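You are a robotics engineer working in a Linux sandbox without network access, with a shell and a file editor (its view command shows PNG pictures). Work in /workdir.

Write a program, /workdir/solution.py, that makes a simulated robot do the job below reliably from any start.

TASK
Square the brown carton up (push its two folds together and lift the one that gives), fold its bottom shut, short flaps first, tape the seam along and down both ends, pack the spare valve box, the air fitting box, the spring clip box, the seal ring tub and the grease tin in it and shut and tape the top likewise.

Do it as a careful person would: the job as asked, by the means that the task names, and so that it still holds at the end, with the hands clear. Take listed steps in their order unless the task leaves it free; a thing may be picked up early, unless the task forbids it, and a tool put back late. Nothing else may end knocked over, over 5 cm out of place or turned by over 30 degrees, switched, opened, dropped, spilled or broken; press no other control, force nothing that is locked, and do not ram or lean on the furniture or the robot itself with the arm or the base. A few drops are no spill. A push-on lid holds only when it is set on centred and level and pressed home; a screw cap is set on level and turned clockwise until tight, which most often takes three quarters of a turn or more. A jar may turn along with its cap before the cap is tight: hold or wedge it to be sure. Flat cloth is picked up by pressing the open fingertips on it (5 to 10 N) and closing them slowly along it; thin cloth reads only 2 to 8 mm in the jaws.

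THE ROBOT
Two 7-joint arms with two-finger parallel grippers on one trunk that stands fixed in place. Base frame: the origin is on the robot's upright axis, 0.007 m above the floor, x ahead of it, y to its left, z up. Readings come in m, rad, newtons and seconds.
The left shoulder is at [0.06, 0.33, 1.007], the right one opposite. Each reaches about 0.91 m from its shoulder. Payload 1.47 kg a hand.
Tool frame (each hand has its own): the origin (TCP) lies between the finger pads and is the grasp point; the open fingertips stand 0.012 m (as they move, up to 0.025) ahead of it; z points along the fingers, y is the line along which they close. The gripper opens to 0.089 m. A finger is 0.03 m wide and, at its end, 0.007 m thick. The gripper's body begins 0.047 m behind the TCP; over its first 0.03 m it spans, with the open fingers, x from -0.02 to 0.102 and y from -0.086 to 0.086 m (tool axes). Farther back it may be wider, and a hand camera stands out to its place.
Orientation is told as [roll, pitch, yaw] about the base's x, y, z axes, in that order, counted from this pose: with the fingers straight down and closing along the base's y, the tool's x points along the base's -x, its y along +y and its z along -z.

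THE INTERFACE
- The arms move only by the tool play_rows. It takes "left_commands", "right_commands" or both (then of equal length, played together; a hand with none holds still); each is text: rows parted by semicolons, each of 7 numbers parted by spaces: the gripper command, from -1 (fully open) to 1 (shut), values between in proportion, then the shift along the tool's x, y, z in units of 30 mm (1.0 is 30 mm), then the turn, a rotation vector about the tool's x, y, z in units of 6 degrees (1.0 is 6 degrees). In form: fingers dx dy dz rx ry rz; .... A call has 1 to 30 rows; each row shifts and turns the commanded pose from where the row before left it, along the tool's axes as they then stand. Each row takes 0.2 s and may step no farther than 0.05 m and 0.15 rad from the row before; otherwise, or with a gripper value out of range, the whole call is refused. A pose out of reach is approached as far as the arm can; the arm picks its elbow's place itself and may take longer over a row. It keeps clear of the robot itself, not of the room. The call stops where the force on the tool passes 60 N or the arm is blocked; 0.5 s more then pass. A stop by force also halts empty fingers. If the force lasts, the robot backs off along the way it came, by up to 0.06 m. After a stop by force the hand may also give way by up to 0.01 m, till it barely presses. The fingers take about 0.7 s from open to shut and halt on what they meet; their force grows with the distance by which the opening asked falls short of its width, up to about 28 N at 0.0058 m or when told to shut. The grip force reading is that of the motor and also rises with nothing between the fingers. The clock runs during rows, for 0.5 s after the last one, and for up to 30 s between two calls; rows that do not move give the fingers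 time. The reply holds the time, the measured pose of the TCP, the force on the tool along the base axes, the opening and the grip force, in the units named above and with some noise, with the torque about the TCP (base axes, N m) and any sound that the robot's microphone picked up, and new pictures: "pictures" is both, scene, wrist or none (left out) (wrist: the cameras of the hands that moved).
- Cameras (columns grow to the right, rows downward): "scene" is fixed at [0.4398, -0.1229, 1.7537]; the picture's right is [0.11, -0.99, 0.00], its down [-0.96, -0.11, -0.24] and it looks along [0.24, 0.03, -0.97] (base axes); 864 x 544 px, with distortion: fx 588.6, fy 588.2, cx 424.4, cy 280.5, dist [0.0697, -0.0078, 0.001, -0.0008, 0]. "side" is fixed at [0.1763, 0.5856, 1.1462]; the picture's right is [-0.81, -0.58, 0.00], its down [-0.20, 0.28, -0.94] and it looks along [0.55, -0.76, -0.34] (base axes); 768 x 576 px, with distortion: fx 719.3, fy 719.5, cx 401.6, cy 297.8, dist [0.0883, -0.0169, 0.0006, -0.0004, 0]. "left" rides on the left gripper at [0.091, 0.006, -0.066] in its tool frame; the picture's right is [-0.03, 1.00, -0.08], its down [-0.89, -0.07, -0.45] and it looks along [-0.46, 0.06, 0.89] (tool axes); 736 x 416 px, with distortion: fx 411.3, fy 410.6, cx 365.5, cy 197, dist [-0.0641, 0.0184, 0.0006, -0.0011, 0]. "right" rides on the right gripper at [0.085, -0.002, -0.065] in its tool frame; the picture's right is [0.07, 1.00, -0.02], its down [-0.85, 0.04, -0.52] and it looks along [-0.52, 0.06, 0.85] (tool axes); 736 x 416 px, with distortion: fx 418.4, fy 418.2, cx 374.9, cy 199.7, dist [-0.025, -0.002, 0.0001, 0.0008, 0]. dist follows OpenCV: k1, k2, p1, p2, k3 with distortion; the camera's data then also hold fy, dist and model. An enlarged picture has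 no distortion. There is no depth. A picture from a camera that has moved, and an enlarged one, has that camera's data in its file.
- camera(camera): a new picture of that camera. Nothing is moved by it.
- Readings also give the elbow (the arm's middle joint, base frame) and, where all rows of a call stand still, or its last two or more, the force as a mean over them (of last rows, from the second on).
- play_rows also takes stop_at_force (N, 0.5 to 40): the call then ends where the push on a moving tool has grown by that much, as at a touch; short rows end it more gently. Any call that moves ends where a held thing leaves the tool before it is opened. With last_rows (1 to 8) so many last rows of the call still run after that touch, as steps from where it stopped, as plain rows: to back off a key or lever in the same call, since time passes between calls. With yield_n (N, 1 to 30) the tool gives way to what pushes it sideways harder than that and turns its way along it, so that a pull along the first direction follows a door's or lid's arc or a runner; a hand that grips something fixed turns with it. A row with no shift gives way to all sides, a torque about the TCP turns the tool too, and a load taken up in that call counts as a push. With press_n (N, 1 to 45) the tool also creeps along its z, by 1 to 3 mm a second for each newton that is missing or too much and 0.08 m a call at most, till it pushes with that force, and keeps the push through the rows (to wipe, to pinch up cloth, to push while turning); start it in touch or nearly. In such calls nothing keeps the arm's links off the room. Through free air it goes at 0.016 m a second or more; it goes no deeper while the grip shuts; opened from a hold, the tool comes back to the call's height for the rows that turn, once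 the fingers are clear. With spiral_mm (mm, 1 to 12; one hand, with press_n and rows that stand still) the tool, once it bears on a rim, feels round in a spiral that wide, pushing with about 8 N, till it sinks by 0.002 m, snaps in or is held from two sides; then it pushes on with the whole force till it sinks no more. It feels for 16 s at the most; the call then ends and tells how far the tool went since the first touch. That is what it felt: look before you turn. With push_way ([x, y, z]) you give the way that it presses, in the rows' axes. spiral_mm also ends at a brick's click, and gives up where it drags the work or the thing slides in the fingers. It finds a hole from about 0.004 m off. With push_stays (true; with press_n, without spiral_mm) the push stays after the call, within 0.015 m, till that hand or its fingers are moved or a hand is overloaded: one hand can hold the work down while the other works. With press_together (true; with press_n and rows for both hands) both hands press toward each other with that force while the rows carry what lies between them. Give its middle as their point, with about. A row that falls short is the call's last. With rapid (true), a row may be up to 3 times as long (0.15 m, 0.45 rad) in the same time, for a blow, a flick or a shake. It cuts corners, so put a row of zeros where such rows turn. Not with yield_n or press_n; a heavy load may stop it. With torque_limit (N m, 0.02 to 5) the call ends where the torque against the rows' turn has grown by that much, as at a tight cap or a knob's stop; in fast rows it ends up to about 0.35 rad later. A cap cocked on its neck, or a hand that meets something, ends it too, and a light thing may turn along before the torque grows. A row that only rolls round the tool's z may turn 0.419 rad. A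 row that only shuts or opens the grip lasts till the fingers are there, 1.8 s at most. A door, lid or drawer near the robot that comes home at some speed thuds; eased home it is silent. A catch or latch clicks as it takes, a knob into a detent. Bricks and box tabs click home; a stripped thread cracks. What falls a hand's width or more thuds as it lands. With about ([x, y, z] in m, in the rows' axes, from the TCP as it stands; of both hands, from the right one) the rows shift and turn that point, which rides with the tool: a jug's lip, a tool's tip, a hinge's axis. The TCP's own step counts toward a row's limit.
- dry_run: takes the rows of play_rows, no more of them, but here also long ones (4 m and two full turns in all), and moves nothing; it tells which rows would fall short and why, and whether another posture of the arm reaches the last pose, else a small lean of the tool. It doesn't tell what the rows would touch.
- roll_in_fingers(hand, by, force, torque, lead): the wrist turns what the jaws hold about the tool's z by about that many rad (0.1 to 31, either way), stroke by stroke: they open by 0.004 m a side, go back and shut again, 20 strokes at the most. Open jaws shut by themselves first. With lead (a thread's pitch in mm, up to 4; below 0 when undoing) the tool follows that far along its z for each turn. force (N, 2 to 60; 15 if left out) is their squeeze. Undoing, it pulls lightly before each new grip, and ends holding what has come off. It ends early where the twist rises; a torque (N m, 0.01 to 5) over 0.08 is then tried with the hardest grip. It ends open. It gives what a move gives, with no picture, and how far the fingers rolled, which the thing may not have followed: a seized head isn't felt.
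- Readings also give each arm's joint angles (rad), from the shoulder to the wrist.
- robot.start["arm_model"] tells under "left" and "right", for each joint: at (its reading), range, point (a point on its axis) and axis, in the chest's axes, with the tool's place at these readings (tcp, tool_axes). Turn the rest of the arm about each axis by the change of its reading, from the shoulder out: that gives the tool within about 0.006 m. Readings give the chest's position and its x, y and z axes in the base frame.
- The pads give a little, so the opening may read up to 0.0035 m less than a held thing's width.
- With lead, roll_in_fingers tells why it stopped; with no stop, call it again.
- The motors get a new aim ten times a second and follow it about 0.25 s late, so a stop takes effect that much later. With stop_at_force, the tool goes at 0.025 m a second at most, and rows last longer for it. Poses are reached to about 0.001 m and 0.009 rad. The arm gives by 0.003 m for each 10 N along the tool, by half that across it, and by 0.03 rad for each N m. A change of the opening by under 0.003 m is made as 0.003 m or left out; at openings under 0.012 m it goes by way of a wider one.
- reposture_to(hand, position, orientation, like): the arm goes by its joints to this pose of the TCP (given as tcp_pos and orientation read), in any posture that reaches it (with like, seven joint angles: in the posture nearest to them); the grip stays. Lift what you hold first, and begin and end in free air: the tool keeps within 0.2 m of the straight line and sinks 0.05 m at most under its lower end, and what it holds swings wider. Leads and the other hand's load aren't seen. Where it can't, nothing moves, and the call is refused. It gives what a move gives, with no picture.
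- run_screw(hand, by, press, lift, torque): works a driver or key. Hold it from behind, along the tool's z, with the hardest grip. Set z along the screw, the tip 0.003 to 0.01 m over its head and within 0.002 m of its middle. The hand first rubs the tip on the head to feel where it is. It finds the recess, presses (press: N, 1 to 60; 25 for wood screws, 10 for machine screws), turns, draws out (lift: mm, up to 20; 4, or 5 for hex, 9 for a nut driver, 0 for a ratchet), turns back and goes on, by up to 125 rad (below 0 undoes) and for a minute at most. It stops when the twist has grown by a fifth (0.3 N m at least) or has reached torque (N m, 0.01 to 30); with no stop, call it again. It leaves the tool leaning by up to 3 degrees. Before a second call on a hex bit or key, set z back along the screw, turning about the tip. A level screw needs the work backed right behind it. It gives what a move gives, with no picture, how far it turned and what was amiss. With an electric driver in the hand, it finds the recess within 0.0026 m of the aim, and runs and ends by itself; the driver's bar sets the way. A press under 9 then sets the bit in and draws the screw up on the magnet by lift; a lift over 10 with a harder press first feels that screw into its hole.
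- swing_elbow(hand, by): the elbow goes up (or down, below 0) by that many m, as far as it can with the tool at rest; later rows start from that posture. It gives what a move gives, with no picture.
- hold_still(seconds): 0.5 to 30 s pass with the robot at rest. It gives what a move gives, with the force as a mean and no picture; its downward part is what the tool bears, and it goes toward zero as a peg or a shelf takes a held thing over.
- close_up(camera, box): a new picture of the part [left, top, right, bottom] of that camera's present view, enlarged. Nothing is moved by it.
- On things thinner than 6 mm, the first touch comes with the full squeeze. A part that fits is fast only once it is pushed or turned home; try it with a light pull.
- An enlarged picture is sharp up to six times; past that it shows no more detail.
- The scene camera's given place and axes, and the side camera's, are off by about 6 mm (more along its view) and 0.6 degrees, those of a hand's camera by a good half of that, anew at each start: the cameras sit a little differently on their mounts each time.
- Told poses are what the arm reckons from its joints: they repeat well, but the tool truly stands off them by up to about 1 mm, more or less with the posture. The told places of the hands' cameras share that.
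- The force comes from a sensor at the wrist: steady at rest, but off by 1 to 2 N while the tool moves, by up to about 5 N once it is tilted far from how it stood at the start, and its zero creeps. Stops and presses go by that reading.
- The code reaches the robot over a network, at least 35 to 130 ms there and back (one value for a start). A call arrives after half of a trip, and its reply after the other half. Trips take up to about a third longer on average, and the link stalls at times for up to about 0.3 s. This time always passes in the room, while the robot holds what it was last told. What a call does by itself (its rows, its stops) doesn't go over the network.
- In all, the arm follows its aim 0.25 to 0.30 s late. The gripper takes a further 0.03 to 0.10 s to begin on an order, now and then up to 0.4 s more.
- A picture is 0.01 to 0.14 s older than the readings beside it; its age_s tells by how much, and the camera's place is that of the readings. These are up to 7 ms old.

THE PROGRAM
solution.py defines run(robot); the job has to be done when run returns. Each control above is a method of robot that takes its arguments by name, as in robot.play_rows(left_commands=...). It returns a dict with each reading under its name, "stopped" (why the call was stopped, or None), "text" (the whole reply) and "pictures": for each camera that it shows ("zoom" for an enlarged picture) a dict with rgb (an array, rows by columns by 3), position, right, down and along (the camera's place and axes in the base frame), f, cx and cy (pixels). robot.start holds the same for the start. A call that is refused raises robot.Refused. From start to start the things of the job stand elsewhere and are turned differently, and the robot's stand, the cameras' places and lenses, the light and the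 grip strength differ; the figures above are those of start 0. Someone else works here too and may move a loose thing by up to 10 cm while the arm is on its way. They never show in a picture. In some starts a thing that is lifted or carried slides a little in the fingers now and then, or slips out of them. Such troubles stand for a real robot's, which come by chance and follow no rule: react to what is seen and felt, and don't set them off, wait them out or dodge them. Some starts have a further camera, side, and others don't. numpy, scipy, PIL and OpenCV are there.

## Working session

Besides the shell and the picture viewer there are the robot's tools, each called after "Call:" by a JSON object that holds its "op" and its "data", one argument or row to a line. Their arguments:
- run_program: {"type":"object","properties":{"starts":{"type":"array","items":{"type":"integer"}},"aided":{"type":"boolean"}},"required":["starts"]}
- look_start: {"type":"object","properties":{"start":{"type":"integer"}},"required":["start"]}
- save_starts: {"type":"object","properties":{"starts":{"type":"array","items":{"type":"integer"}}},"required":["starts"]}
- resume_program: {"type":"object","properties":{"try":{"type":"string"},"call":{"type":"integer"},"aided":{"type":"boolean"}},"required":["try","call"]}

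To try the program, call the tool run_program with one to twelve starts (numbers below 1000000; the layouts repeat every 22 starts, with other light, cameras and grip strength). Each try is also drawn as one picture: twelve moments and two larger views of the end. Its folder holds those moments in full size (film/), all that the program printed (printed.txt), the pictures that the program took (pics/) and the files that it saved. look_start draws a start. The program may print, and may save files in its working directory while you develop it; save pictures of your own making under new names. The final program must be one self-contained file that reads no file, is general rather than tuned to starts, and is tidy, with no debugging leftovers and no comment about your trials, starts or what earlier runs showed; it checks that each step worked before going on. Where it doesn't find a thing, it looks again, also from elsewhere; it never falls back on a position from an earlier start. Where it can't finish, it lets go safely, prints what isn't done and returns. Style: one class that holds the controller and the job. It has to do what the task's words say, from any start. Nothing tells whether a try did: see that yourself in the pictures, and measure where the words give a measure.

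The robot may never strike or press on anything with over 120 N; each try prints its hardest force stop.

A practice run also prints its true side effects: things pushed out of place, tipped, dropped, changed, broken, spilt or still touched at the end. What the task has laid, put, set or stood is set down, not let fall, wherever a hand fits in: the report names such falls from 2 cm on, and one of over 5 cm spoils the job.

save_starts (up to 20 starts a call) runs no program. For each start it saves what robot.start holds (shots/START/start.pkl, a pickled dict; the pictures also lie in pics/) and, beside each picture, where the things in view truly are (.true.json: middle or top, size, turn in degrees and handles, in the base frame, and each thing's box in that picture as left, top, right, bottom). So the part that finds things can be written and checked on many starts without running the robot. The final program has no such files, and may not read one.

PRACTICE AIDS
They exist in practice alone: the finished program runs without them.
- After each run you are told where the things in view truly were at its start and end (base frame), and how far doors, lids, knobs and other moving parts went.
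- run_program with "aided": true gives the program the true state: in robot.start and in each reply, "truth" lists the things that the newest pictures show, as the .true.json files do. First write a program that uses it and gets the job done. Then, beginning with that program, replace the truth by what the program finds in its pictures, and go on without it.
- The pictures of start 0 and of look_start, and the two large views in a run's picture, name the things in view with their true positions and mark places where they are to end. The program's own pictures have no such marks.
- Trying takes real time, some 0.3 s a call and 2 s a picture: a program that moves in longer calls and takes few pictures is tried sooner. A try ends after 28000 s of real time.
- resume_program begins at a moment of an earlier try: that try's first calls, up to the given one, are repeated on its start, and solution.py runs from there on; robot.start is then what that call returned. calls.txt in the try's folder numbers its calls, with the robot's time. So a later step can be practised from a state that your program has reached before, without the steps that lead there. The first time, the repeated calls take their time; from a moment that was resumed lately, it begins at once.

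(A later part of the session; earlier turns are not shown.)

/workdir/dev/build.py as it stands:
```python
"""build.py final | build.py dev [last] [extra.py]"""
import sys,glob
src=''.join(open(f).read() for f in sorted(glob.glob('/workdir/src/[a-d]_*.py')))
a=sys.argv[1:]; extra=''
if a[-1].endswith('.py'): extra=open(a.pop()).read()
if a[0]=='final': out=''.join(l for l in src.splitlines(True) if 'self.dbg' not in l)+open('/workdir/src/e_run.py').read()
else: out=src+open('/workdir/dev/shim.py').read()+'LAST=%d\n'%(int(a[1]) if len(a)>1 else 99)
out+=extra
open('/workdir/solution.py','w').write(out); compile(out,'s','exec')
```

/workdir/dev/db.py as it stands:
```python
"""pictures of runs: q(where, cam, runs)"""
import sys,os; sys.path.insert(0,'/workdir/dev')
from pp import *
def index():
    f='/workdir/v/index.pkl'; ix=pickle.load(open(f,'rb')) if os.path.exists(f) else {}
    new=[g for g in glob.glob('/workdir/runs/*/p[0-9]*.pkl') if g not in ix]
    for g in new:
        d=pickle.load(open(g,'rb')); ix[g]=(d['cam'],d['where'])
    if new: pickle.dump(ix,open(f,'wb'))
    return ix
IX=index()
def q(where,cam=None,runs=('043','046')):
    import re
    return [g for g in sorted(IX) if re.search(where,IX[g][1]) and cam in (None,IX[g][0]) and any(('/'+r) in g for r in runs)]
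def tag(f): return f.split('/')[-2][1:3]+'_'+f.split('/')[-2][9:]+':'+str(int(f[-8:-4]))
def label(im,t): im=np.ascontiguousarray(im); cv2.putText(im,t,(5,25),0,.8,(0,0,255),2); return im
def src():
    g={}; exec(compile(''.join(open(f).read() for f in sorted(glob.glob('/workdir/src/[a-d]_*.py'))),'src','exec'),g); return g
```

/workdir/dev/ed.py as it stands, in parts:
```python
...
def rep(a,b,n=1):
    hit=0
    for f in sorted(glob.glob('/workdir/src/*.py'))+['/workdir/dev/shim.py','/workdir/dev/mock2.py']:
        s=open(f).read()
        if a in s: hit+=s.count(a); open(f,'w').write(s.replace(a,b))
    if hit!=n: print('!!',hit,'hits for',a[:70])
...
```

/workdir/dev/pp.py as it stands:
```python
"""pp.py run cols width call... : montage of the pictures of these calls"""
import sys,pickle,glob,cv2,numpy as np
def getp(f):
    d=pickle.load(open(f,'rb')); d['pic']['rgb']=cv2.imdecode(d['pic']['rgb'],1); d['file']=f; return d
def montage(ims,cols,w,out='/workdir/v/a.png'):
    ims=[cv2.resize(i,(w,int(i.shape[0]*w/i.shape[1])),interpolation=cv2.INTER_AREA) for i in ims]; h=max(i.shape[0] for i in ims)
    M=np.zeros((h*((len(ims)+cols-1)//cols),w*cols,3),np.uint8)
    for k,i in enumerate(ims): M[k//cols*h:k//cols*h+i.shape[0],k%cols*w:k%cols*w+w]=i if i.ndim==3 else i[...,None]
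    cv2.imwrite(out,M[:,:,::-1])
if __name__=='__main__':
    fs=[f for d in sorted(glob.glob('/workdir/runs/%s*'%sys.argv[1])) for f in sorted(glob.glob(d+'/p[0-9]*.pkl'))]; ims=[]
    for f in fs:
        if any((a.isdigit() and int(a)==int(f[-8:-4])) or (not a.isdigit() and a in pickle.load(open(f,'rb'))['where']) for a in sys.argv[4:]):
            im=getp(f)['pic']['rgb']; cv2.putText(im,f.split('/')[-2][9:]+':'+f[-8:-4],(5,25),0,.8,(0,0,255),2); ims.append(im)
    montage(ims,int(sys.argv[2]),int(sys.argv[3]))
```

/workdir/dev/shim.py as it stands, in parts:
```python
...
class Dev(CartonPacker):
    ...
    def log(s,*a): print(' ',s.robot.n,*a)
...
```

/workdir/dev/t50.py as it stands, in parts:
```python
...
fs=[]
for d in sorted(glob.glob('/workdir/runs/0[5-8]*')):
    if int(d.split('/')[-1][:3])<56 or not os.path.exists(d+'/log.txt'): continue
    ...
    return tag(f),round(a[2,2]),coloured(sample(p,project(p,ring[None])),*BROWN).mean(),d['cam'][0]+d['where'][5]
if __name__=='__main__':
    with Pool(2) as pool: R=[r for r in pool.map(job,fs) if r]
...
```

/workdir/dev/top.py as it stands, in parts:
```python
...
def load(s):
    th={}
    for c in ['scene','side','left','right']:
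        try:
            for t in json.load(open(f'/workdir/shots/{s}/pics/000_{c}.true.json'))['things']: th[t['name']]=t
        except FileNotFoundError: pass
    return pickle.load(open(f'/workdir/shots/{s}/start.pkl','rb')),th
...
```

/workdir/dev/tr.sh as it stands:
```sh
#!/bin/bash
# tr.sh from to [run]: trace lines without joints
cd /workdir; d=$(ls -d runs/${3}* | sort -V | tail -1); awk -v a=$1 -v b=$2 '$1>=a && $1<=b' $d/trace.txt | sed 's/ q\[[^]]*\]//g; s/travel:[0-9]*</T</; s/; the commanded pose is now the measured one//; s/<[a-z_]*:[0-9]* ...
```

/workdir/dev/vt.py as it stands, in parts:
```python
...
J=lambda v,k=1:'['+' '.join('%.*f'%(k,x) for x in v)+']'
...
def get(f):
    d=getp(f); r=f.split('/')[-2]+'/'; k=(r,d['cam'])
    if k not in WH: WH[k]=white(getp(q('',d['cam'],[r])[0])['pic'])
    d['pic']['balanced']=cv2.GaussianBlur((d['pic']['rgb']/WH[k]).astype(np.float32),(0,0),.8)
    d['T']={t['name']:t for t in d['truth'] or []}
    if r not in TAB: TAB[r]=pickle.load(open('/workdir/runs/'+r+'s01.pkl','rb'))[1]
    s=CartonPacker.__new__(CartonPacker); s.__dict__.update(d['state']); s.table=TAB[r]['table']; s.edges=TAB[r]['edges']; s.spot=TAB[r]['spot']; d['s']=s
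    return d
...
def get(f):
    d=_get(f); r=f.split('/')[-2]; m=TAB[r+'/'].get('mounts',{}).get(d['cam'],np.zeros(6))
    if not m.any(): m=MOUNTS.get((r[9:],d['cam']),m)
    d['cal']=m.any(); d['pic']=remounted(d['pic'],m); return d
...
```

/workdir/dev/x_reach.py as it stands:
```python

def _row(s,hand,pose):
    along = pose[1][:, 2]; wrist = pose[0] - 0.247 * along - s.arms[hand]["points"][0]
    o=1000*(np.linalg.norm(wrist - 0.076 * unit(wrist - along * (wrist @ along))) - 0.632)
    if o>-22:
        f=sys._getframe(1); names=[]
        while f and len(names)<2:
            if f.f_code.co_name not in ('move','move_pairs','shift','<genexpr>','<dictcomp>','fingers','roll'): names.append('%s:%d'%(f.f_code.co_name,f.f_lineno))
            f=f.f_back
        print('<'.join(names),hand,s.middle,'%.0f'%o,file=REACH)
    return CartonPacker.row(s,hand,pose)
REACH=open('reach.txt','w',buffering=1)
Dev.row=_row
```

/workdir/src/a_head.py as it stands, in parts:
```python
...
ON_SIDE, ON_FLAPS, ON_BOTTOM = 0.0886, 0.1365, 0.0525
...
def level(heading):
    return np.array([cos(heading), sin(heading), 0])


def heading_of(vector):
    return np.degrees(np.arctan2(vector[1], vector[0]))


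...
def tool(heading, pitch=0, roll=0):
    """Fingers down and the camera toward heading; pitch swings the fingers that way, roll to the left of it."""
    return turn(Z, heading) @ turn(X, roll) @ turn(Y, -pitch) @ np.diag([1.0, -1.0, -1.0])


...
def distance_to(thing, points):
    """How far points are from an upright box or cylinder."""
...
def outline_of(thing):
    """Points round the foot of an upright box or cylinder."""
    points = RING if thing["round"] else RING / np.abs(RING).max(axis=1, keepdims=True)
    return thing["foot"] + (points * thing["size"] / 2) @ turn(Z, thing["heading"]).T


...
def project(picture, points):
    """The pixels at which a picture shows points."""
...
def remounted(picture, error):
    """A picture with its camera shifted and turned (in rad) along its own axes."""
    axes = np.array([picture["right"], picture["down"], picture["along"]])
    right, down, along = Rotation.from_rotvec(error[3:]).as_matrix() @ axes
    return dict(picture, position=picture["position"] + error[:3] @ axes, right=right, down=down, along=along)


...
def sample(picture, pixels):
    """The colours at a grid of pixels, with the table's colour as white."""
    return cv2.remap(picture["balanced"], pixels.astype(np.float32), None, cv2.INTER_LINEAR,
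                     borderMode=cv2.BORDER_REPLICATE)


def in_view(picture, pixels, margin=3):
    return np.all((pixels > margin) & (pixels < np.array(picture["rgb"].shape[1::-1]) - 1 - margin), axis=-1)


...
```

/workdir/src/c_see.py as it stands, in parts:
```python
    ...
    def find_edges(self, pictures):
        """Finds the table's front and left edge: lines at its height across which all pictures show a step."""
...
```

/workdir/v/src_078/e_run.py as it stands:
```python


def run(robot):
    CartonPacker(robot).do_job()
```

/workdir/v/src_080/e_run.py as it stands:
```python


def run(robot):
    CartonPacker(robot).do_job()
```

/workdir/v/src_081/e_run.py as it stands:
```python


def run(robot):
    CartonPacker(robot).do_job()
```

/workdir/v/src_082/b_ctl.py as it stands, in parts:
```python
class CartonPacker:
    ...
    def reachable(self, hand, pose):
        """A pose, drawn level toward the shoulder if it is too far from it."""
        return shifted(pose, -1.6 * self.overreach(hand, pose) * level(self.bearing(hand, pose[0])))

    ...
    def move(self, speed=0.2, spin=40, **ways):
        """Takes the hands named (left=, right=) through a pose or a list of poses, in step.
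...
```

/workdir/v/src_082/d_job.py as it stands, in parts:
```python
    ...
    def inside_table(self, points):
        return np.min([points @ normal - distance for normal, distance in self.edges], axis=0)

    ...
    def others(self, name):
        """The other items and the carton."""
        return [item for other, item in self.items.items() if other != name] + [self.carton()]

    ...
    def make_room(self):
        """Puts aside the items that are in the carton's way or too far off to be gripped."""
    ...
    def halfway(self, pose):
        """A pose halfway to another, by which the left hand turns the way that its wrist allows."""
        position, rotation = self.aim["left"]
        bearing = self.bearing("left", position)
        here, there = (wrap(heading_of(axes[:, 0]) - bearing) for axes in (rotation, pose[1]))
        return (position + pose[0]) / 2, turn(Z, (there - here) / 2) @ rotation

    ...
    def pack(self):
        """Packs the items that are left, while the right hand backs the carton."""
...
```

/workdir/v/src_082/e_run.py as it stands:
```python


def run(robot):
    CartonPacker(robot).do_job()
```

View /workdir/v/a.png

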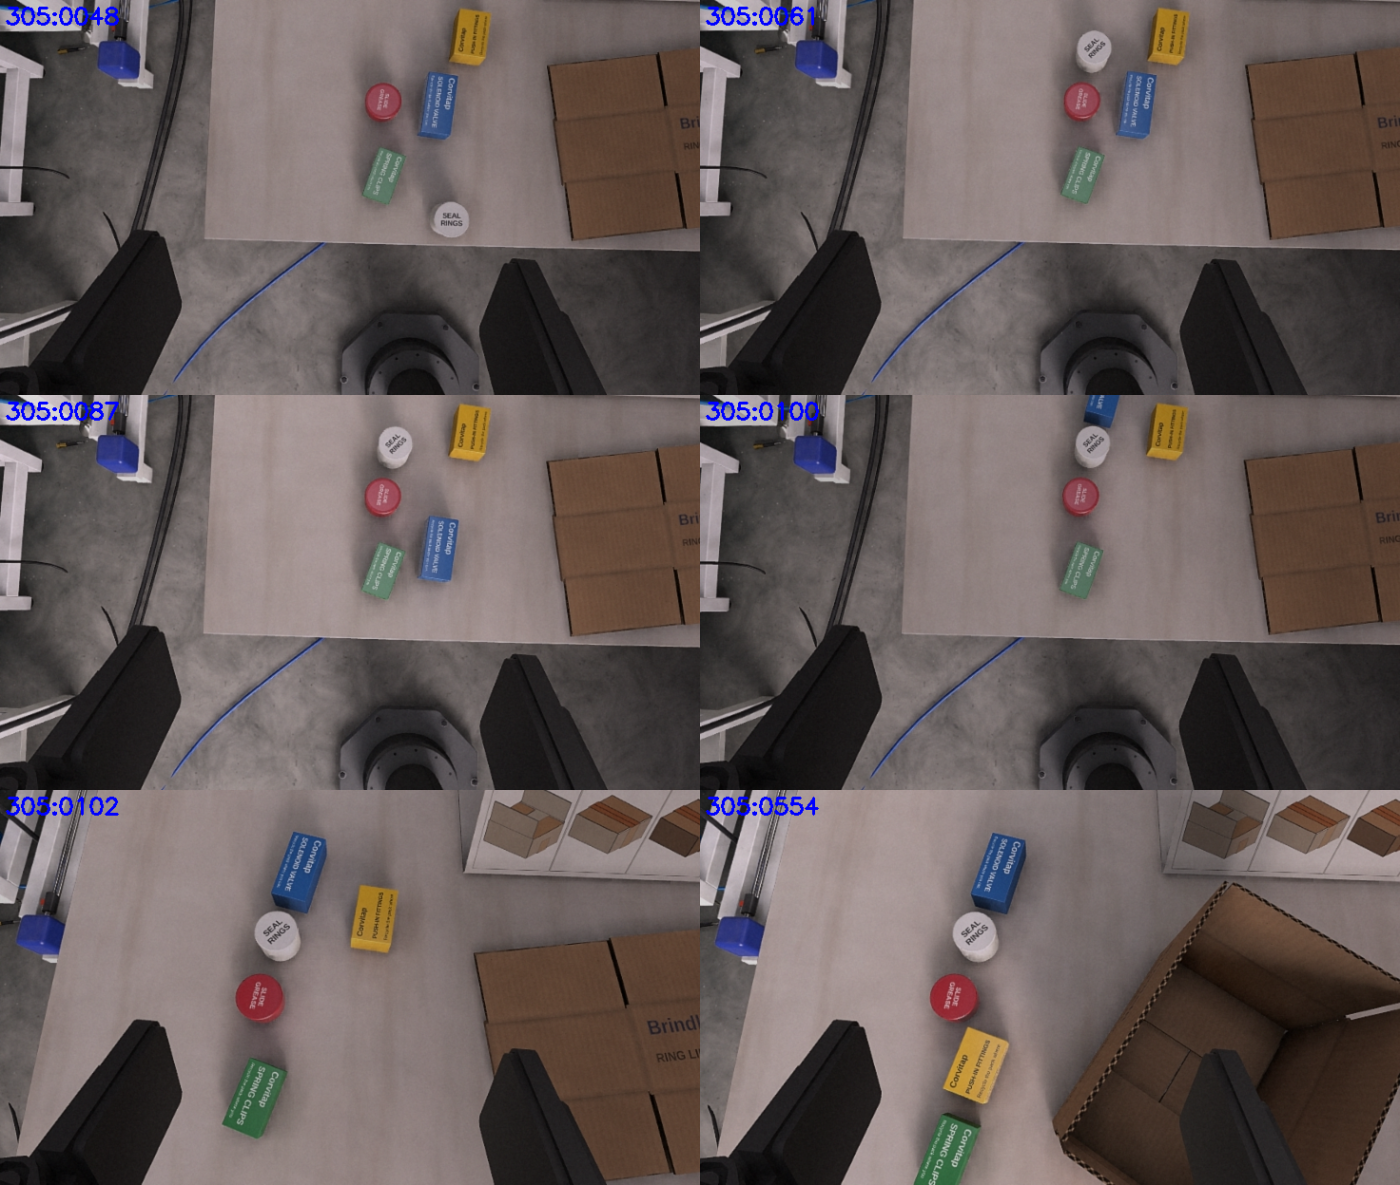

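```bash
cd /workdir; grep -n "def " src/c_see.py | head -50; sed -n '/def find_edges/,/^    def [a-z_]*(/p' src/c_see.py; sed -n '/def calibrate/,/^    def look_for_items/p' src/c_see.py; grep -h " table 0" runs/0[5-8]*/log.txt | wc -l; for d in runs/0[6-8]*; do n=${d##*start}; echo "$((n%22)) $(grep -h ' table 0' $d/log.txt 2>/dev/null | sed 's/.*\] \[/[/' | head -1) ${d##*/}"; done | grep '\[' | sort -n | awk '{k=$1; printf "%s%s", (k!=p? "\n" k": ":" "), $4 $5; p=k}'
```

```text
4:    def find_edges(self, pictures):
6:        def steps(heading, distances, stretch):
25:    def find_item(self, picture, name):
37:    def fit_item(self, picture, outline, kind):
48:            def item(x, y, heading, scale):
53:            def shape(*numbers):
65:    def white_spots(self, picture, height):
78:        def around(radius):
84:    def find_by_lid(self, picture, width, height):
86:        def lid(x, y, scale):
103:    def fit_white_patch(self, picture, name):
120:    def fit_carton(self, pictures, shape, guesses, spread):
133:    def find_sleeve(self, *pictures):
135:        def shape(x, y, heading, angle, sag):
142:        def guesses(pixel):
149:    def find_carton(self, picture, shut):
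153:        def shape(x, y, heading, shear, splay):
158:        def guesses(pixel):
165:    def find_gun_parts(self, picture, height):
169:        def hub(x, y):
172:        def handle(x, y, heading):
187:    def find_gun(self, picture, handle_seen=0):
203:    def find_standing_gun(self, picture):
214:    def find_gun_in_hand(self, picture):
218:        def hub(*slip):
228:    def shows_tape(self, picture, places):
242:    def picture(self, camera, open_hand=True):
251:    def pictures_from(self, hand, *poses):
259:    def calibrate(self, hand):
269:    def look_for_items(self):
288:    def look_closely(self, hand, name, pose):
303:    def overlook_carton(self):
309:    def look_at_sleeve(self):
317:    def look_at_carton(self, shut):
323:    def look_at_seam(self):
330:    def look_for_gun(self):
343:    def look_closely_at_gun(self):
349:    def tape_is_laid(self):
    def find_edges(self, pictures):
        """Finds the table's front and left edge: lines at its height across which all pictures show a step."""
        def steps(heading, distances, stretch):
            points = distances[:, None, None] * level(heading) + stretch[:, None] * level(heading + 90) + self.table * Z
            total, count = 0, 1
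            for picture in pictures:
                pixels = [project(picture, points + by * level(heading)) for by in (0.004, -0.004)]
                inner, outer = (np.log(sample(picture, side) + 0.02) for side in pixels)
                plain = (in_view(picture, pixels[1]) & (np.ptp([inner, outer], axis=3).max(axis=0) < 0.3))[..., None]
                total, count = total + plain * np.clip(inner - outer, -0.3, 0.3), count + plain
            return np.percentile(np.linalg.norm(cv2.blur(total / count, (7, 3)), axis=2), 35, axis=1)

        twists, distances, stretch = np.arange(-12, 12.1, 1), np.arange(0.42, 0.6, 0.002), np.arange(-0.06, 0.3, 0.004)
        scores = np.array([steps(twist, distances, stretch - 0.5 * sin(twist)) for twist in twists])
        row, column = np.unravel_index(scores.argmax(), scores.shape)
        twist, front = twists[row], distances[column]
        distances = level(twist - 90) @ [0.6, 0.22, 0] - np.arange(0, 0.4, 0.002)
        scores = steps(twist - 90, distances, front + np.arange(0.02, 0.36, 0.004))
        left = distances[np.argmax(scores > 0.4 * scores.max())] - 0.004
        self.edges = [(level(twist), front), (level(twist - 90), left)]

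    def find_item(self, picture, name):
    def calibrate(self, hand):
        """Finds how far a hand's camera is off its given place, by views from several sides, which it returns."""
        point = np.array([0.64, 0.12 if hand == "left" else -0.42, self.table])
        views = ((45, 25, 0.5), (60, 0, 0.42), (0, -20, 0.36), (0, 0, 0.3),
                 (0, 28, 0.34), (-60, 0, 0.42), (-45, 25, 0.5))
        poses = [viewing(point, *view) for view in views] + [resting(hand)]
        pictures = list(itertools.islice(self.pictures_from(hand, *poses), len(poses)))
        self.mounts[hand] = mount_error(pictures)
        return [remounted(picture, self.mounts[hand]) for picture in pictures]

    def look_for_items(self):
201
 (-88,-0.467)] (-88,-0.463)] (-88,-0.465)] (-88,-0.467)] (-88,-0.467)]
1: (-85,-0.425)] (-84,-0.41)] (-84,-0.412)] (-84,-0.412)] (-84,-0.412)] (-84,-0.412)] (-84,-0.41)]
2: (-95,-0.461)] (-95,-0.461)] (-95,-0.463)] (-95,-0.463)] (-96,-0.478)]
3: (-92,-0.449)] (-92,-0.449)] (-92,-0.449)] (-92,-0.449)] (-92,-0.451)] (-92,-0.453)] (-92,-0.453)] (-92,-0.447)] (-92,-0.447)]
4: (-90,-0.442)] (-90,-0.442)] (-90,-0.442)]
5: (-91,-0.472)] (-91,-0.472)] (-91,-0.472)] (-91,-0.472)] (-91,-0.474)] (-91,-0.474)] (-91,-0.47)] (-91,-0.47)] (-91,-0.472)] (-91,-0.472)] (-91,-0.472)] (-92,-0.485)] (-92,-0.483)] (-92,-0.485)] (-92,-0.485)] (-92,-0.487)] (-92,-0.487)] (-92,-0.487)] (-92,-0.487)]
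6: (-87,-0.442)] (-87,-0.442)] (-87,-0.442)] (-87,-0.442)] (-87,-0.438)] (-87,-0.438)] (-87,-0.44)]
7: (-86,-0.368)] (-85,-0.355)] (-85,-0.357)] (-85,-0.353)] (-85,-0.353)] (-85,-0.353)] (-85,-0.353)] (-85,-0.353)] (-85,-0.353)]
8: (-86,-0.452)] (-86,-0.454)] (-86,-0.454)] (-86,-0.454)] (-86,-0.456)] (-86,-0.452)] (-86,-0.454)] (-86,-0.454)] (-86,-0.454)] (-86,-0.454)] (-85,-0.441)]
9: (-94,-0.441)] (-94,-0.443)] (-94,-0.443)] (-95,-0.453)]
10: (-84,-0.362)] (-84,-0.362)] (-84,-0.366)] (-84,-0.366)] (-84,-0.366)]
11: (-96,-0.384)] (-96,-0.386)] (-96,-0.386)]
12: (-85,-0.431)] (-85,-0.431)] (-85,-0.429)] (-85,-0.429)] (-85,-0.429)] (-85,-0.431)]
13: (-96,-0.436)] (-96,-0.438)] (-96,-0.432)] (-96,-0.436)] (-96,-0.436)]
14: (-96,-0.44)] (-96,-0.44)] (-96,-0.438)] (-96,-0.44)] (-96,-0.44)] (-96,-0.44)] (-96,-0.44)]
15: (-85,-0.457)] (-85,-0.459)] (-84,-0.446)] (-84,-0.444)]
16: (-94,-0.489)] (-94,-0.489)] (-94,-0.489)] (-94,-0.491)] (-94,-0.489)] (-94,-0.491)] (-94,-0.491)]
17: (-85,-0.441)] (-85,-0.447)] (-85,-0.449)] (-85,-0.449)] (-85,-0.441)] (-85,-0.445)] (-85,-0.445)]
18: (-89,-0.429)] (-89,-0.427)] (-89,-0.427)] (-89,-0.421)]
19: (-87,-0.196)] (-87,-0.43)] (-87,-0.43)] (-87,-0.43)] (-87,-0.43)] (-87,-0.432)]
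20: (-84,-0.4)] (-84,-0.402)] (-84,-0.402)] (-83,-0.393)] (-83,-0.395)] (-83,-0.395)] (-83,-0.387)] (-83,-0.391)] (-83,-0.391)]
21: (-86,-0.49)] (-86,-0.488)] (-86,-0.49)] (-86,-0.49)]
```

```bash
cd /workdir && cat > /tmp/te.py <<'E'
import sys; sys.path.insert(0,'/workdir/dev')
from vt import *
import os
out={}
for d in sorted(glob.glob('/workdir/runs/0[6-8]*')):
    if not os.path.exists(d+'/p0034.pkl') or not os.path.exists(d+'/p0045.pkl'): continue
    try:
        s=get(d+'/p0045.pkl')['s']
        pics=[]
        for c in range(20,35,2):
            e=get(d+'/p%04d.pkl'%c); pics.append(remounted(e['pic'],s.mounts['left']))
    except Exception as ex: continue
    def steps(heading, distances, stretch):
        points = distances[:, None, None] * level(heading) + stretch[:, None] * level(heading + 90) + s.table * Z
        total, count = 0, 1
        for picture in pics:
            pixels = [project(picture, points + by * level(heading)) for by in (0.004, -0.004)]
            inner, outer = (np.log(sample(picture, side) + 0.02) for side in pixels)
            plain = (in_view(picture, pixels[1]) & (np.ptp([inner, outer], axis=3).max(axis=0) < 0.3))[..., None]
            total, count = total + plain * np.clip(inner - outer, -0.3, 0.3), count + plain
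        return np.linalg.norm(cv2.blur(total / count, (7, 3)), axis=2)
    twist=heading_of(s.edges[0][0]); front=s.edges[0][1]
    distances = level(twist - 90) @ [0.6, 0.22, 0] - np.arange(0, 0.4, 0.002)
    m = steps(twist - 90, distances, front + np.arange(0.02, 0.36, 0.004))
    out[d.split('/')[-1]]=(distances,m,s.edges)
pickle.dump(out,open('/tmp/edges.pkl','wb')); print(len(out))
E
time python3 /tmp/te.py; cat > /tmp/te2.py <<'E'
import pickle,numpy as np
o=pickle.load(open('/tmp/edges.pkl','rb'))
for pc in (35,20,10):
  rows=[]
  for k,(d,m,e) in o.items():
    true=e[1][1] if k!='082_start305' else -0.43
    sc=np.percentile(m,pc,axis=1)
    inside=sc[d>true+0.016].max(); at=sc[abs(d-true)<.008].max(); beyond=sc[d<true-0.016].max()
    rows.append((inside/sc.max(),inside,at,beyond,k))
  rows.sort(reverse=True); print(pc)
  for r in rows[:4]: print('  %.2f inside %.3f at %.3f beyond %.3f %s'%r)
  rows.sort(key=lambda r:r[2]); print('  weakest',[(round(r[2],3),round(r[3],3),r[4]) for r in rows[:5]])
  rows.sort(key=lambda r:r[2]/r[3]); print('  at/beyond',[(round(r[2]/r[3],2),r[4]) for r in rows[:5]])
E
python3 /tmp/te2.py
```

```text
15
35
  0.52 inside 0.108 at 0.209 beyond 0.093 082_start305
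  0.31 inside 0.101 at 0.327 beyond 0.115 082_start308
  0.28 inside 0.043 at 0.152 beyond 0.149 082_start307
  0.20 inside 0.037 at 0.190 beyond 0.137 062_start170
  weakest [(np.float64(0.152), np.float64(0.149), '082_start307'), (np.float64(0.19), np.float64(0.137), '062_start170'), (np.float64(0.209), np.float64(0.093), '082_start305'), (np.float64(0.25), np.float64(0.065), '080_start146'), (np.float64(0.298), np.float64(0.091), '080_start145')]
  at/beyond [(np.float64(1.02), '082_start307'), (np.float64(1.39), '062_start170'), (np.float64(2.25), '082_start305'), (np.float64(2.47), '081_start140'), (np.float64(2.61), '082_start303')]
20
  0.34 inside 0.054 at 0.162 beyond 0.056 082_start305
  0.28 inside 0.038 at 0.136 beyond 0.103 082_start307
  0.23 inside 0.072 at 0.311 beyond 0.066 082_start308
  0.22 inside 0.034 at 0.156 beyond 0.082 062_start170
  weakest [(np.float64(0.136), np.float64(0.103), '082_start307'), (np.float64(0.156), np.float64(0.082), '062_start170'), (np.float64(0.162), np.float64(0.056), '082_start305'), (np.float64(0.232), np.float64(0.049), '080_start146'), (np.float64(0.26), np.float64(0.064), '080_start145')]
  at/beyond [(np.float64(1.32), '082_start307'), (np.float64(1.91), '062_start170'), (np.float64(2.88), '082_start305'), (np.float64(3.3), '081_start140'), (np.float64(4.06), '082_start303')]
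10
  0.39 inside 0.041 at 0.105 beyond 0.037 082_start305
  0.26 inside 0.022 at 0.085 beyond 0.062 082_start307
  0.21 inside 0.029 at 0.134 beyond 0.046 062_start170
  0.13 inside 0.032 at 0.256 beyond 0.047 080_start145
  weakest [(np.float64(0.085), np.float64(0.062), '082_start307'), (np.float64(0.105), np.float64(0.037), '082_start305'), (np.float64(0.134), np.float64(0.046), '062_start170'), (np.float64(0.224), np.float64(0.038), '080_start146'), (np.float64(0.256), np.float64(0.047), '080_start145')]
  at/beyond [(np.float64(1.37), '082_start307'), (np.float64(2.85), '082_start305'), (np.float64(2.91), '062_start170'), (np.float64(5.42), '081_start140'), (np.float64(5.43), '080_start145')]
real	0m3.582s
user	0m3.591s
sys	0m0.177s
```

```bash
cd /workdir && for d in runs/0[4-8]*; do ls $d/p00[2-3]?.pkl 2>/dev/null | xargs -r -n1 basename | tr -d 'pkl.' | tr '\n' ' '; echo; done | sort | uniq -c | sort -rn | head; df -h /workdir | tail -1
```

```text
    169 0020 0022 0024 0026 0028 0030 0032 0034 0036 0037 0039 
     48 0022 0024 0026 0028 0030 0032 0034 0036 0038 0039 
     20 
     14 0023 0034 
     10 0021 0023 0025 0027 0029 0031 0033 0035 0037 0039 
      2 0025 0036 
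      1 0025 
      1 0023 0033 0035 
      1 0023 0032 0034 
      1 0023 0031 0033 
/dev/vda        252G   20G   62G  25% /
```

```bash
cd /workdir && python3 - <<'E'
s=open('/tmp/te.py').read()
s=s.replace("0[6-8]*","0[4-8]*").replace("or not os.path.exists(d+'/p0045.pkl')","or not os.path.exists(d+'/p0020.pkl')").replace("s=get(d+'/p0045.pkl')['s']","s=get([f for f in sorted(glob.glob(d+'/p0*.pkl')) if int(f[-8:-4])>40][0])['s']; st=d.split('_')[-1]\n        if st in seen: continue\n        seen.add(st)").replace("out={}","out={};seen=set()")
open('/tmp/te.py','w').write(s)
E
time python3 /tmp/te.py; cat > /tmp/te2.py <<'E'
import pickle,numpy as np
o=pickle.load(open('/tmp/edges.pkl','rb'))
def sharp(m,k):
    p=np.pad(m,((k,k),(0,0)),mode='edge'); return m-(p[2*k:]+p[:-2*k])/2
def sharp2(sc,k):
    p=np.pad(sc,k,mode='edge'); return sc-(p[2*k:]+p[:-2*k])/2
for name,f in (('35',lambda m:np.percentile(m,35,axis=1)),('20',lambda m:np.percentile(m,20,axis=1)),('s35',lambda m:np.percentile(sharp(m,5),35,axis=1)),('35s',lambda m:sharp2(np.percentile(m,35,axis=1),5)),('25s',lambda m:sharp2(np.percentile(m,25,axis=1),5))):
  rows=[]
  for k,(d,m,e) in o.items():
    true=e[1][1] if k!='082_start305' else -0.43
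    sc=f(m)
    inside=sc[d>true+0.016].max(); at=sc[abs(d-true)<.008].max(); beyond=sc[d<true-0.016].max()
    rows.append((inside/sc.max(),inside,at,beyond,k))
  rows.sort(reverse=True); print(name)
  for r in rows[:4]: print('  %.2f inside %.3f at %.3f beyond %.3f %s'%r)
  rows.sort(key=lambda r:r[2]/max(r[3],1e-3)); print('  at/beyond',[('%.2f'%(r[2]/r[3]),r[4]) for r in rows[:5]])
E
python3 /tmp/te2.py
```

```text
103
35
  0.52 inside 0.108 at 0.209 beyond 0.093 082_start305
  0.37 inside 0.043 at 0.118 beyond 0.104 063_start182
  0.32 inside 0.110 at 0.346 beyond 0.114 051_start132
  0.31 inside 0.101 at 0.327 beyond 0.115 082_start308
  at/beyond [('0.90', '060_start162'), ('0.96', '077_start259'), ('1.02', '082_start307'), ('1.13', '063_start182'), ('1.31', '066_start187')]
20
  0.34 inside 0.054 at 0.162 beyond 0.056 082_start305
  0.28 inside 0.030 at 0.108 beyond 0.065 063_start182
  0.28 inside 0.038 at 0.136 beyond 0.103 082_start307
  0.24 inside 0.030 at 0.125 beyond 0.077 066_start187
  at/beyond [('0.94', '060_start162'), ('1.25', '077_start259'), ('1.32', '082_start307'), ('1.62', '066_start187'), ('1.67', '063_start182')]
s35
  0.16 inside 0.015 at 0.097 beyond 0.041 082_start307
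  0.14 inside 0.020 at 0.144 beyond 0.015 082_start305
  0.14 inside 0.018 at 0.130 beyond 0.020 066_start187
  0.14 inside 0.014 at 0.100 beyond 0.028 063_start182
  at/beyond [('2.35', '082_start307'), ('2.48', '077_start259'), ('2.71', '060_start162'), ('3.02', '062_start170'), ('3.54', '063_start182')]
35s
  0.29 inside 0.028 at 0.098 beyond 0.072 063_start182
  0.22 inside 0.023 at 0.102 beyond 0.102 060_start162
  0.20 inside 0.038 at 0.188 beyond 0.043 082_start305
  0.20 inside 0.060 at 0.308 beyond 0.079 082_start308
  at/beyond [('0.92', '082_start307'), ('1.00', '060_start162'), ('1.09', '077_start259'), ('1.32', '062_start170'), ('1.37', '063_start182')]
25s
  0.24 inside 0.023 at 0.095 beyond 0.050 063_start182
  0.17 inside 0.051 at 0.305 beyond 0.053 082_start308
  0.17 inside 0.019 at 0.112 beyond 0.112 082_start307
  0.16 inside 0.021 at 0.133 beyond 0.043 066_start187
  at/beyond [('1.00', '082_start307'), ('1.06', '060_start162'), ('1.36', '077_start259'), ('1.64', '062_start170'), ('1.89', '063_start182')]
real	0m29.386s
user	0m26.331s
sys	0m1.218s
```

```bash
cd /workdir && cat dev/ed.py | head -30; python3 - <<'E'
import sys; sys.path.insert(0,'dev')
from ed import *
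rep('''lines at its height across which all pictures show a step."""''','''lines at its height across which all pictures show a step.

        The step has to be sharp, or it is a shadow's.
        """''')
rep('''            return np.percentile(np.linalg.norm(cv2.blur(total / count, (7, 3)), axis=2), 35, axis=1)
''','''            step = np.pad(np.linalg.norm(cv2.blur(total / count, (7, 3)), axis=2), ((5, 5), (0, 0)), mode="edge")
            return np.percentile(step[5:-5] - (step[10:] + step[:-10]) / 2, 35, axis=1)
''')
E
cat > /tmp/te3.py <<'E'
import sys; sys.path.insert(0,'/workdir/dev')
from vt import *
import os
seen=set(); D=[]
for d in sorted(glob.glob('/workdir/runs/0[4-8]*')):
    if not os.path.exists(d+'/p0034.pkl') or not os.path.exists(d+'/p0020.pkl'): continue
    st=d.split('_')[-1]
    if st in seen: continue
    try:
        s=get([f for f in sorted(glob.glob(d+'/p0*.pkl')) if int(f[-8:-4])>40][0])['s']
        pics=[remounted(get(d+'/p%04d.pkl'%c)['pic'],s.mounts['left']) for c in range(20,35,2)]
    except Exception as ex: continue
    seen.add(st)
    def desc(e): 
        return np.array([heading_of(e[0][0]),1000*(e[0][1]-.1*e[0][0][1])/e[0][0][0],1000*(e[1][1]-.65*e[1][0][0])/e[1][0][1]])
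    a=desc(s.edges); s.find_edges(pics); b=desc(s.edges); D.append(b-a)
    s.table=.76; s.find_edges(pics); c=desc(s.edges)
    if (abs(b-a)>[1.5,3,5]).any() or (abs(c-b)>[1.5,8,15]).any(): print(st,J(a),J(b),J(c))
print(len(D),np.median(D,0))
E
time python3 /tmp/te3.py
```

```text
import glob
def rep(a,b,n=1):
    hit=0
    for f in sorted(glob.glob('/workdir/src/*.py'))+['/workdir/dev/shim.py','/workdir/dev/mock2.py']:
        s=open(f).read()
        if a in s: hit+=s.count(a); open(f,'w').write(s.replace(a,b))
    if hit!=n: print('!!',hit,'hits for',a[:70])
def redef(name,text):
    """replace a method or function by name"""
    import re
    for f in sorted(glob.glob('/workdir/src/*.py')):
        s=open(f).read(); m=re.search(r'^( *)def %s\('%name,s,re.M)
        if m and len(m.group(1))<=4:
            e=re.compile(r'\n\n+(?= {0,%d}\S)'%len(m.group(1))).search(s,m.end())
            end=e.start() if e else len(s.rstrip('\n'))
            new=s[:m.start()]+text.strip('\n')+s[end:] if text.strip() else s[:m.start()].rstrip('\n')+s[end:]
            open(f,'w').write(new); return
    print('!! no def',name)
start181 [-1.0 561.8 459.2] [-2.0 559.8 464.4] [-1.0 561.8 457.2]
start305 [3.0 503.5 230.6] [3.0 505.5 467.0] [3.0 505.5 467.0]
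103 [0. 0. 2.]
real	1m51.337s
user	1m50.930s
sys	0m0.500s
```

```bash
cd /workdir; cat > dev/mc.py <<'E'
"""planning Monte Carlo: one item is moved at a random pick"""
import sys,copy,os; sys.path.insert(0,'/workdir/dev')
from vt import *
from multiprocessing import Pool
S={}
for d in sorted(glob.glob('/workdir/runs/0[5-8]*'),reverse=True):
    n=int(d.split('start')[-1])
    if n%22 in S or n==305 or not os.path.exists(d+'/p0048.pkl'): continue
    s=get(d+'/p0048.pkl')['s']
    if len(s.items)==5 and hasattr(s,'askew'): S[n%22]=s.__dict__
class M(CartonPacker):
    def dbg(s,*a): pass
    def look_for_items(s): pass
    def leave_carton(s): pass
    def back_up_carton(s): pass
    def look_at_carton(s,**k): pass
    def shove(s,name):
        for _ in range(100):
            it=dict(s.items[name]); it['foot']=it['foot']+s.rng.uniform(.03,.1)*level(s.rng.uniform(0,360)); it['heading']+=s.rng.uniform(-25,25)
            o=outline_of(it)
            if s.inside_table(o).min()>.005 and min(distance_to(t,o).min() for t in s.others(name))>.006: s.items[name]=it; return
    def pick(s,name,*a):
        s.n+=1; s.ev.append(name.split()[1][:3])
        if s.n==s.when: s.shove(name); s.ev.append('MOVED'); return False
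        return True
    def park(s,name,parked,pitch):
        s.ev[-1]+='>'+J(parked['foot'][:2]*1000,0); parked['foot']=parked['foot']+s.rng.normal(0,.0015,3)*[1,1,0]; s.items[name]=parked
    def pull(s,name,point):
        s.ev.append('pull-'+name.split()[1][:3]); s.items[name]=dict(s.items[name],foot=point+s.rng.normal(0,.005,3)*[1,1,0],heading=s.items[name]['heading']+s.rng.normal(0,5))
    def put_in(s,name): s.packed.append(name); del s.items[name]; s.ev[-1]+='!'
def one(a):
    l,seed=a; s=M.__new__(M); s.__dict__.update(copy.deepcopy(S[l])); s.rng=np.random.default_rng([l,seed]); s.n=0; s.when=s.rng.integers(1,5) if seed%3 else s.rng.integers(4,10); s.ev=[]; t=time.time()
    try:
        s.make_room(); s.ev.append('|'); s.middle=ON_BOTTOM; s.pack(); return l,seed,True,len(s.ev),s.ev,time.time()-t
    except RuntimeError as e: return l,seed,False,str(e),s.ev,time.time()-t
if __name__=='__main__':
    N=int(sys.argv[1]); L=[int(x) for x in sys.argv[2:]] or sorted(S); print(sorted(S))
    R=Pool(2).map(one,[(l,k) for l in L for k in range(N)],1)
    for r in R:
        if not r[2] or r[3]>17: print(r[:4],' '.join(r[4])[:330],'%.0fs'%r[5])
    print(sum(r[2] for r in R),len(R),'max time %.0f'%max(r[5] for r in R))
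E
time timeout 560 python3 dev/mc.py 12
```

```text
[0, 2, 5, 7, 8, 13, 14, 15, 17, 21]
120 120 max time 0
real	0m6.052s
user	0m11.362s
sys	0m0.100s
```

```bash
cd /workdir && dev/tr.sh 358 370 082_start302; python3 dev/pp.py 082_start302 2 700 360 367 368 372; grep -h "slipped out" runs/0[5-8]*/log.txt | grep left | sed 's/^! [0-9]* //; s/:[0-9]*//g' | sort | uniq -c
```

```text
358 676 back_up_carton:1853 r p[587 -155 841] F[1.7 -2.0 0.8] o88.7/0 
359 678 T l p[678 336 912] F[-0.2 0.9 -1.0] o88.7/0 
360 678 look_closely:886 left
361 680 pick:1181 l p[698 338 843] F[0.0 0.9 -1.2] o67.7/0 
362 682 pick:1182 l p[697 338 811] F[-0.3 1.2 -1.0] o67.7/0 
363 682 fingers:537 l p[697 338 811] F[-0.2 1.3 -0.6] o52.4/28 
364 684 pick:1185 l p[697 338 881] F[-0.5 1.2 -1.6] o52.4/28 
365 686 put_in:1867 l p[627 337 1042] F[-0.2 1.1 -1.2] o52.4/28 
366 687 put_in:1869 l p[635 117 1042] F[-0.4 1.1 -0.7] o20.1/0 heard: thud, thud | stopped in row 6 (left hand): the held thing left the tool
367 687  scene
368 687  side
369 690 let_go:1934 r p[586 -155 1101] F[2.1 -1.3 0.4] o88.7/0 
370 693 T r p[521 -470 1270] F[0.6 -0.4 -0.7] o88.7/0 
      1 Stopped what the left hand held has slipped out. Not done pack the items; fold the top shut; tape the top; put the tape gun back
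      6 what the left hand held has slipped out park<put_aside<<genexpr>
      4 what the left hand held has slipped out park<put_aside<rearrange
     12 what the left hand held has slipped out pick<pack_item<pack
      8 what the left hand held has slipped out pick<put_aside<<genexpr>
     17 what the left hand held has slipped out pick<put_aside<rearrange
     16 what the left hand held has slipped out put_in<pack_item<pack
```

View /workdir/v/a.png

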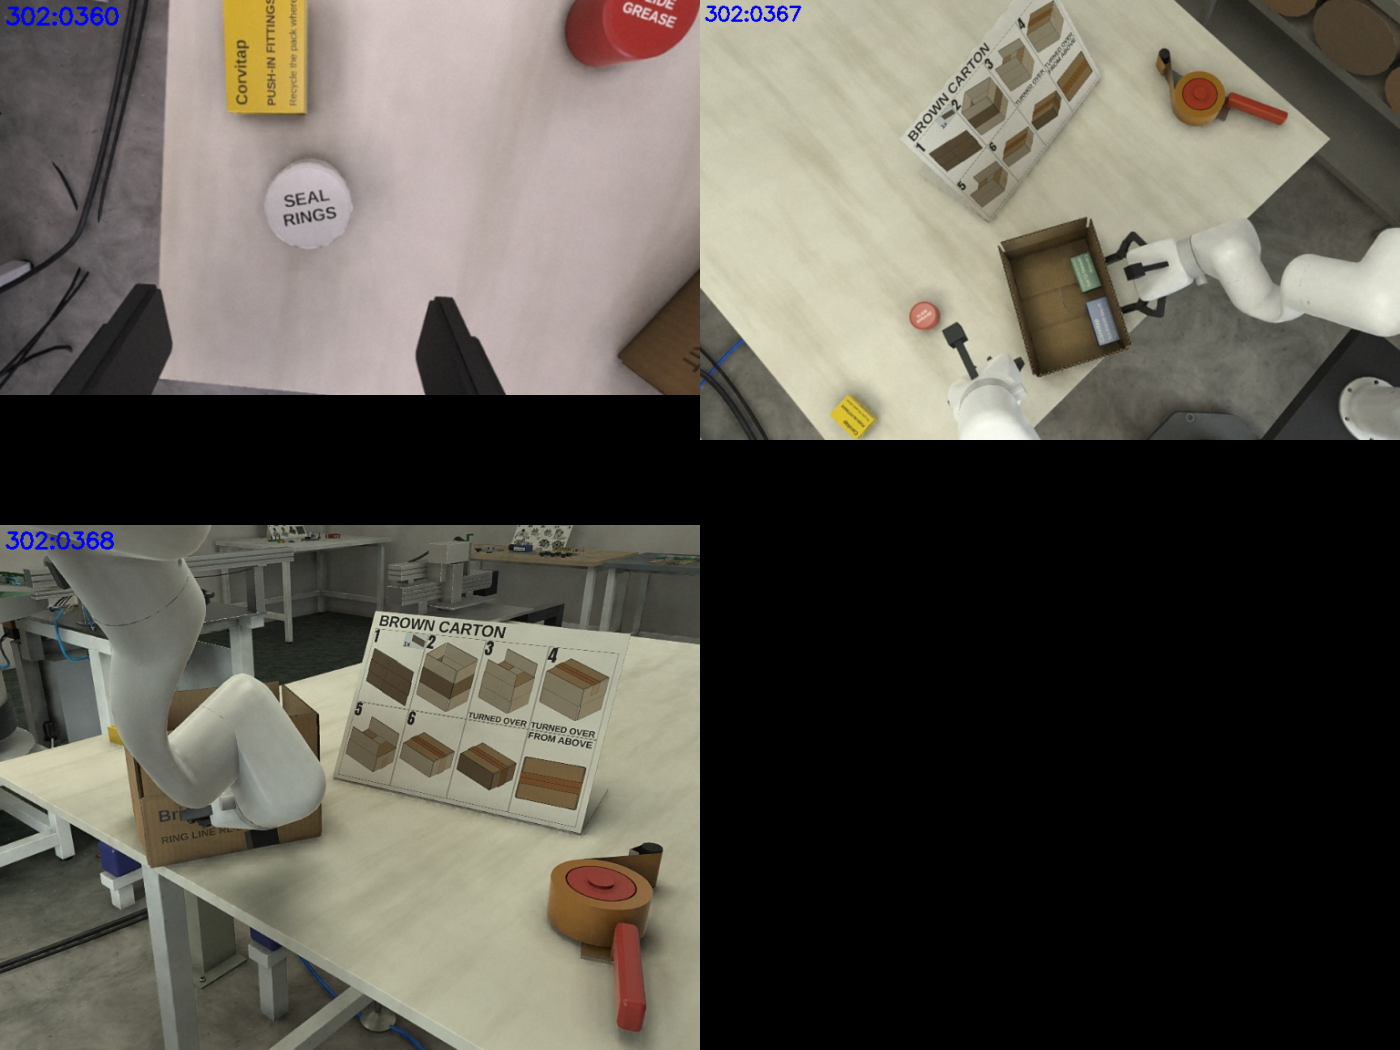

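```bash
cd /workdir && python3 - <<'E'
import sys; sys.path.insert(0,'dev')
from ed import *
rep('''        position, rotation = self.aim["left"]
        self.move(left=(position * [0.9, 1, 0] + gate[0][2] * Z, tool(heading_of(rotation[:, 0]), 18)))
''','''        (x, y, _), rotation = self.aim["left"]
        above = np.array([np.clip(self.spot[0] + 0.03, 0.9 * x, x), y, gate[0][2]])  # well within the table's edge
        self.move(left=self.reachable("left", (above, tool(heading_of(rotation[:, 0]), 18))))
''')
s=open('dev/mc.py').read()
s=s.replace("not os.path.exists(d+'/p0048.pkl'): continue\n    s=get(d+'/p0048.pkl')['s']","not os.path.exists(d+'/p0039.pkl'): continue\n    F=[f for f in sorted(glob.glob(d+'/p0*.pkl')) if 45<int(f[-8:-4])<50]\n    if not F: continue\n    s=get(F[0])['s']")
open('dev/mc.py','w').write(s)
E
time timeout 560 python3 dev/mc.py 40
```

```text
[0, 1, 2, 5, 6, 7, 8, 12, 13, 14, 15, 16, 17, 18, 20, 21]
640 640 max time 1
real	0m37.458s
user	1m12.093s
sys	0m0.233s
```

```bash
cd /workdir && python3 - <<'E'
s=open('dev/mc.py').read()
s=s.replace("45<int(f[-8:-4])<50]","48<int(f[-8:-4])<56]").replace("s=get(F[0])['s']","s=get(F[0])['s']")
open('dev/mc.py','w').write(s)
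E
time timeout 560 python3 dev/mc.py 40
```

```text
[0, 1, 2, 5, 6, 7, 8, 12, 13, 14, 15, 16, 17, 18, 20, 21]
640 640 max time 1
real	0m38.984s
user	1m15.016s
sys	0m0.263s
```

```bash
cd /workdir && python3 - <<'E'
s=open('dev/mc.py').read()
s=s.replace("48<int(f[-8:-4])<56]","45<int(f[-8:-4])<52]").replace("if len(s.items)==5 and hasattr(s,'askew'): S[n%22]=s.__dict__","s.askew=np.interp(s.spot[0], (0.645, 0.7), (150, 140))\n    if len(s.items)==5: S[n%22]=s.__dict__")
open('dev/mc.py','w').write(s)
E
time timeout 560 python3 dev/mc.py 40 3 4 9 10 11 19
```

```text
[0, 1, 2, 3, 4, 5, 6, 7, 8, 9, 10, 11, 12, 13, 14, 15, 16, 17, 18, 19, 20, 21]
240 240 max time 1
real	0m23.427s
user	0m45.457s
sys	0m0.170s
```

```bash
cd /workdir && python3 dev/build.py dev 99 dev/x_reach.py && cp -r src v/src_083
```

```text
(no output)
```

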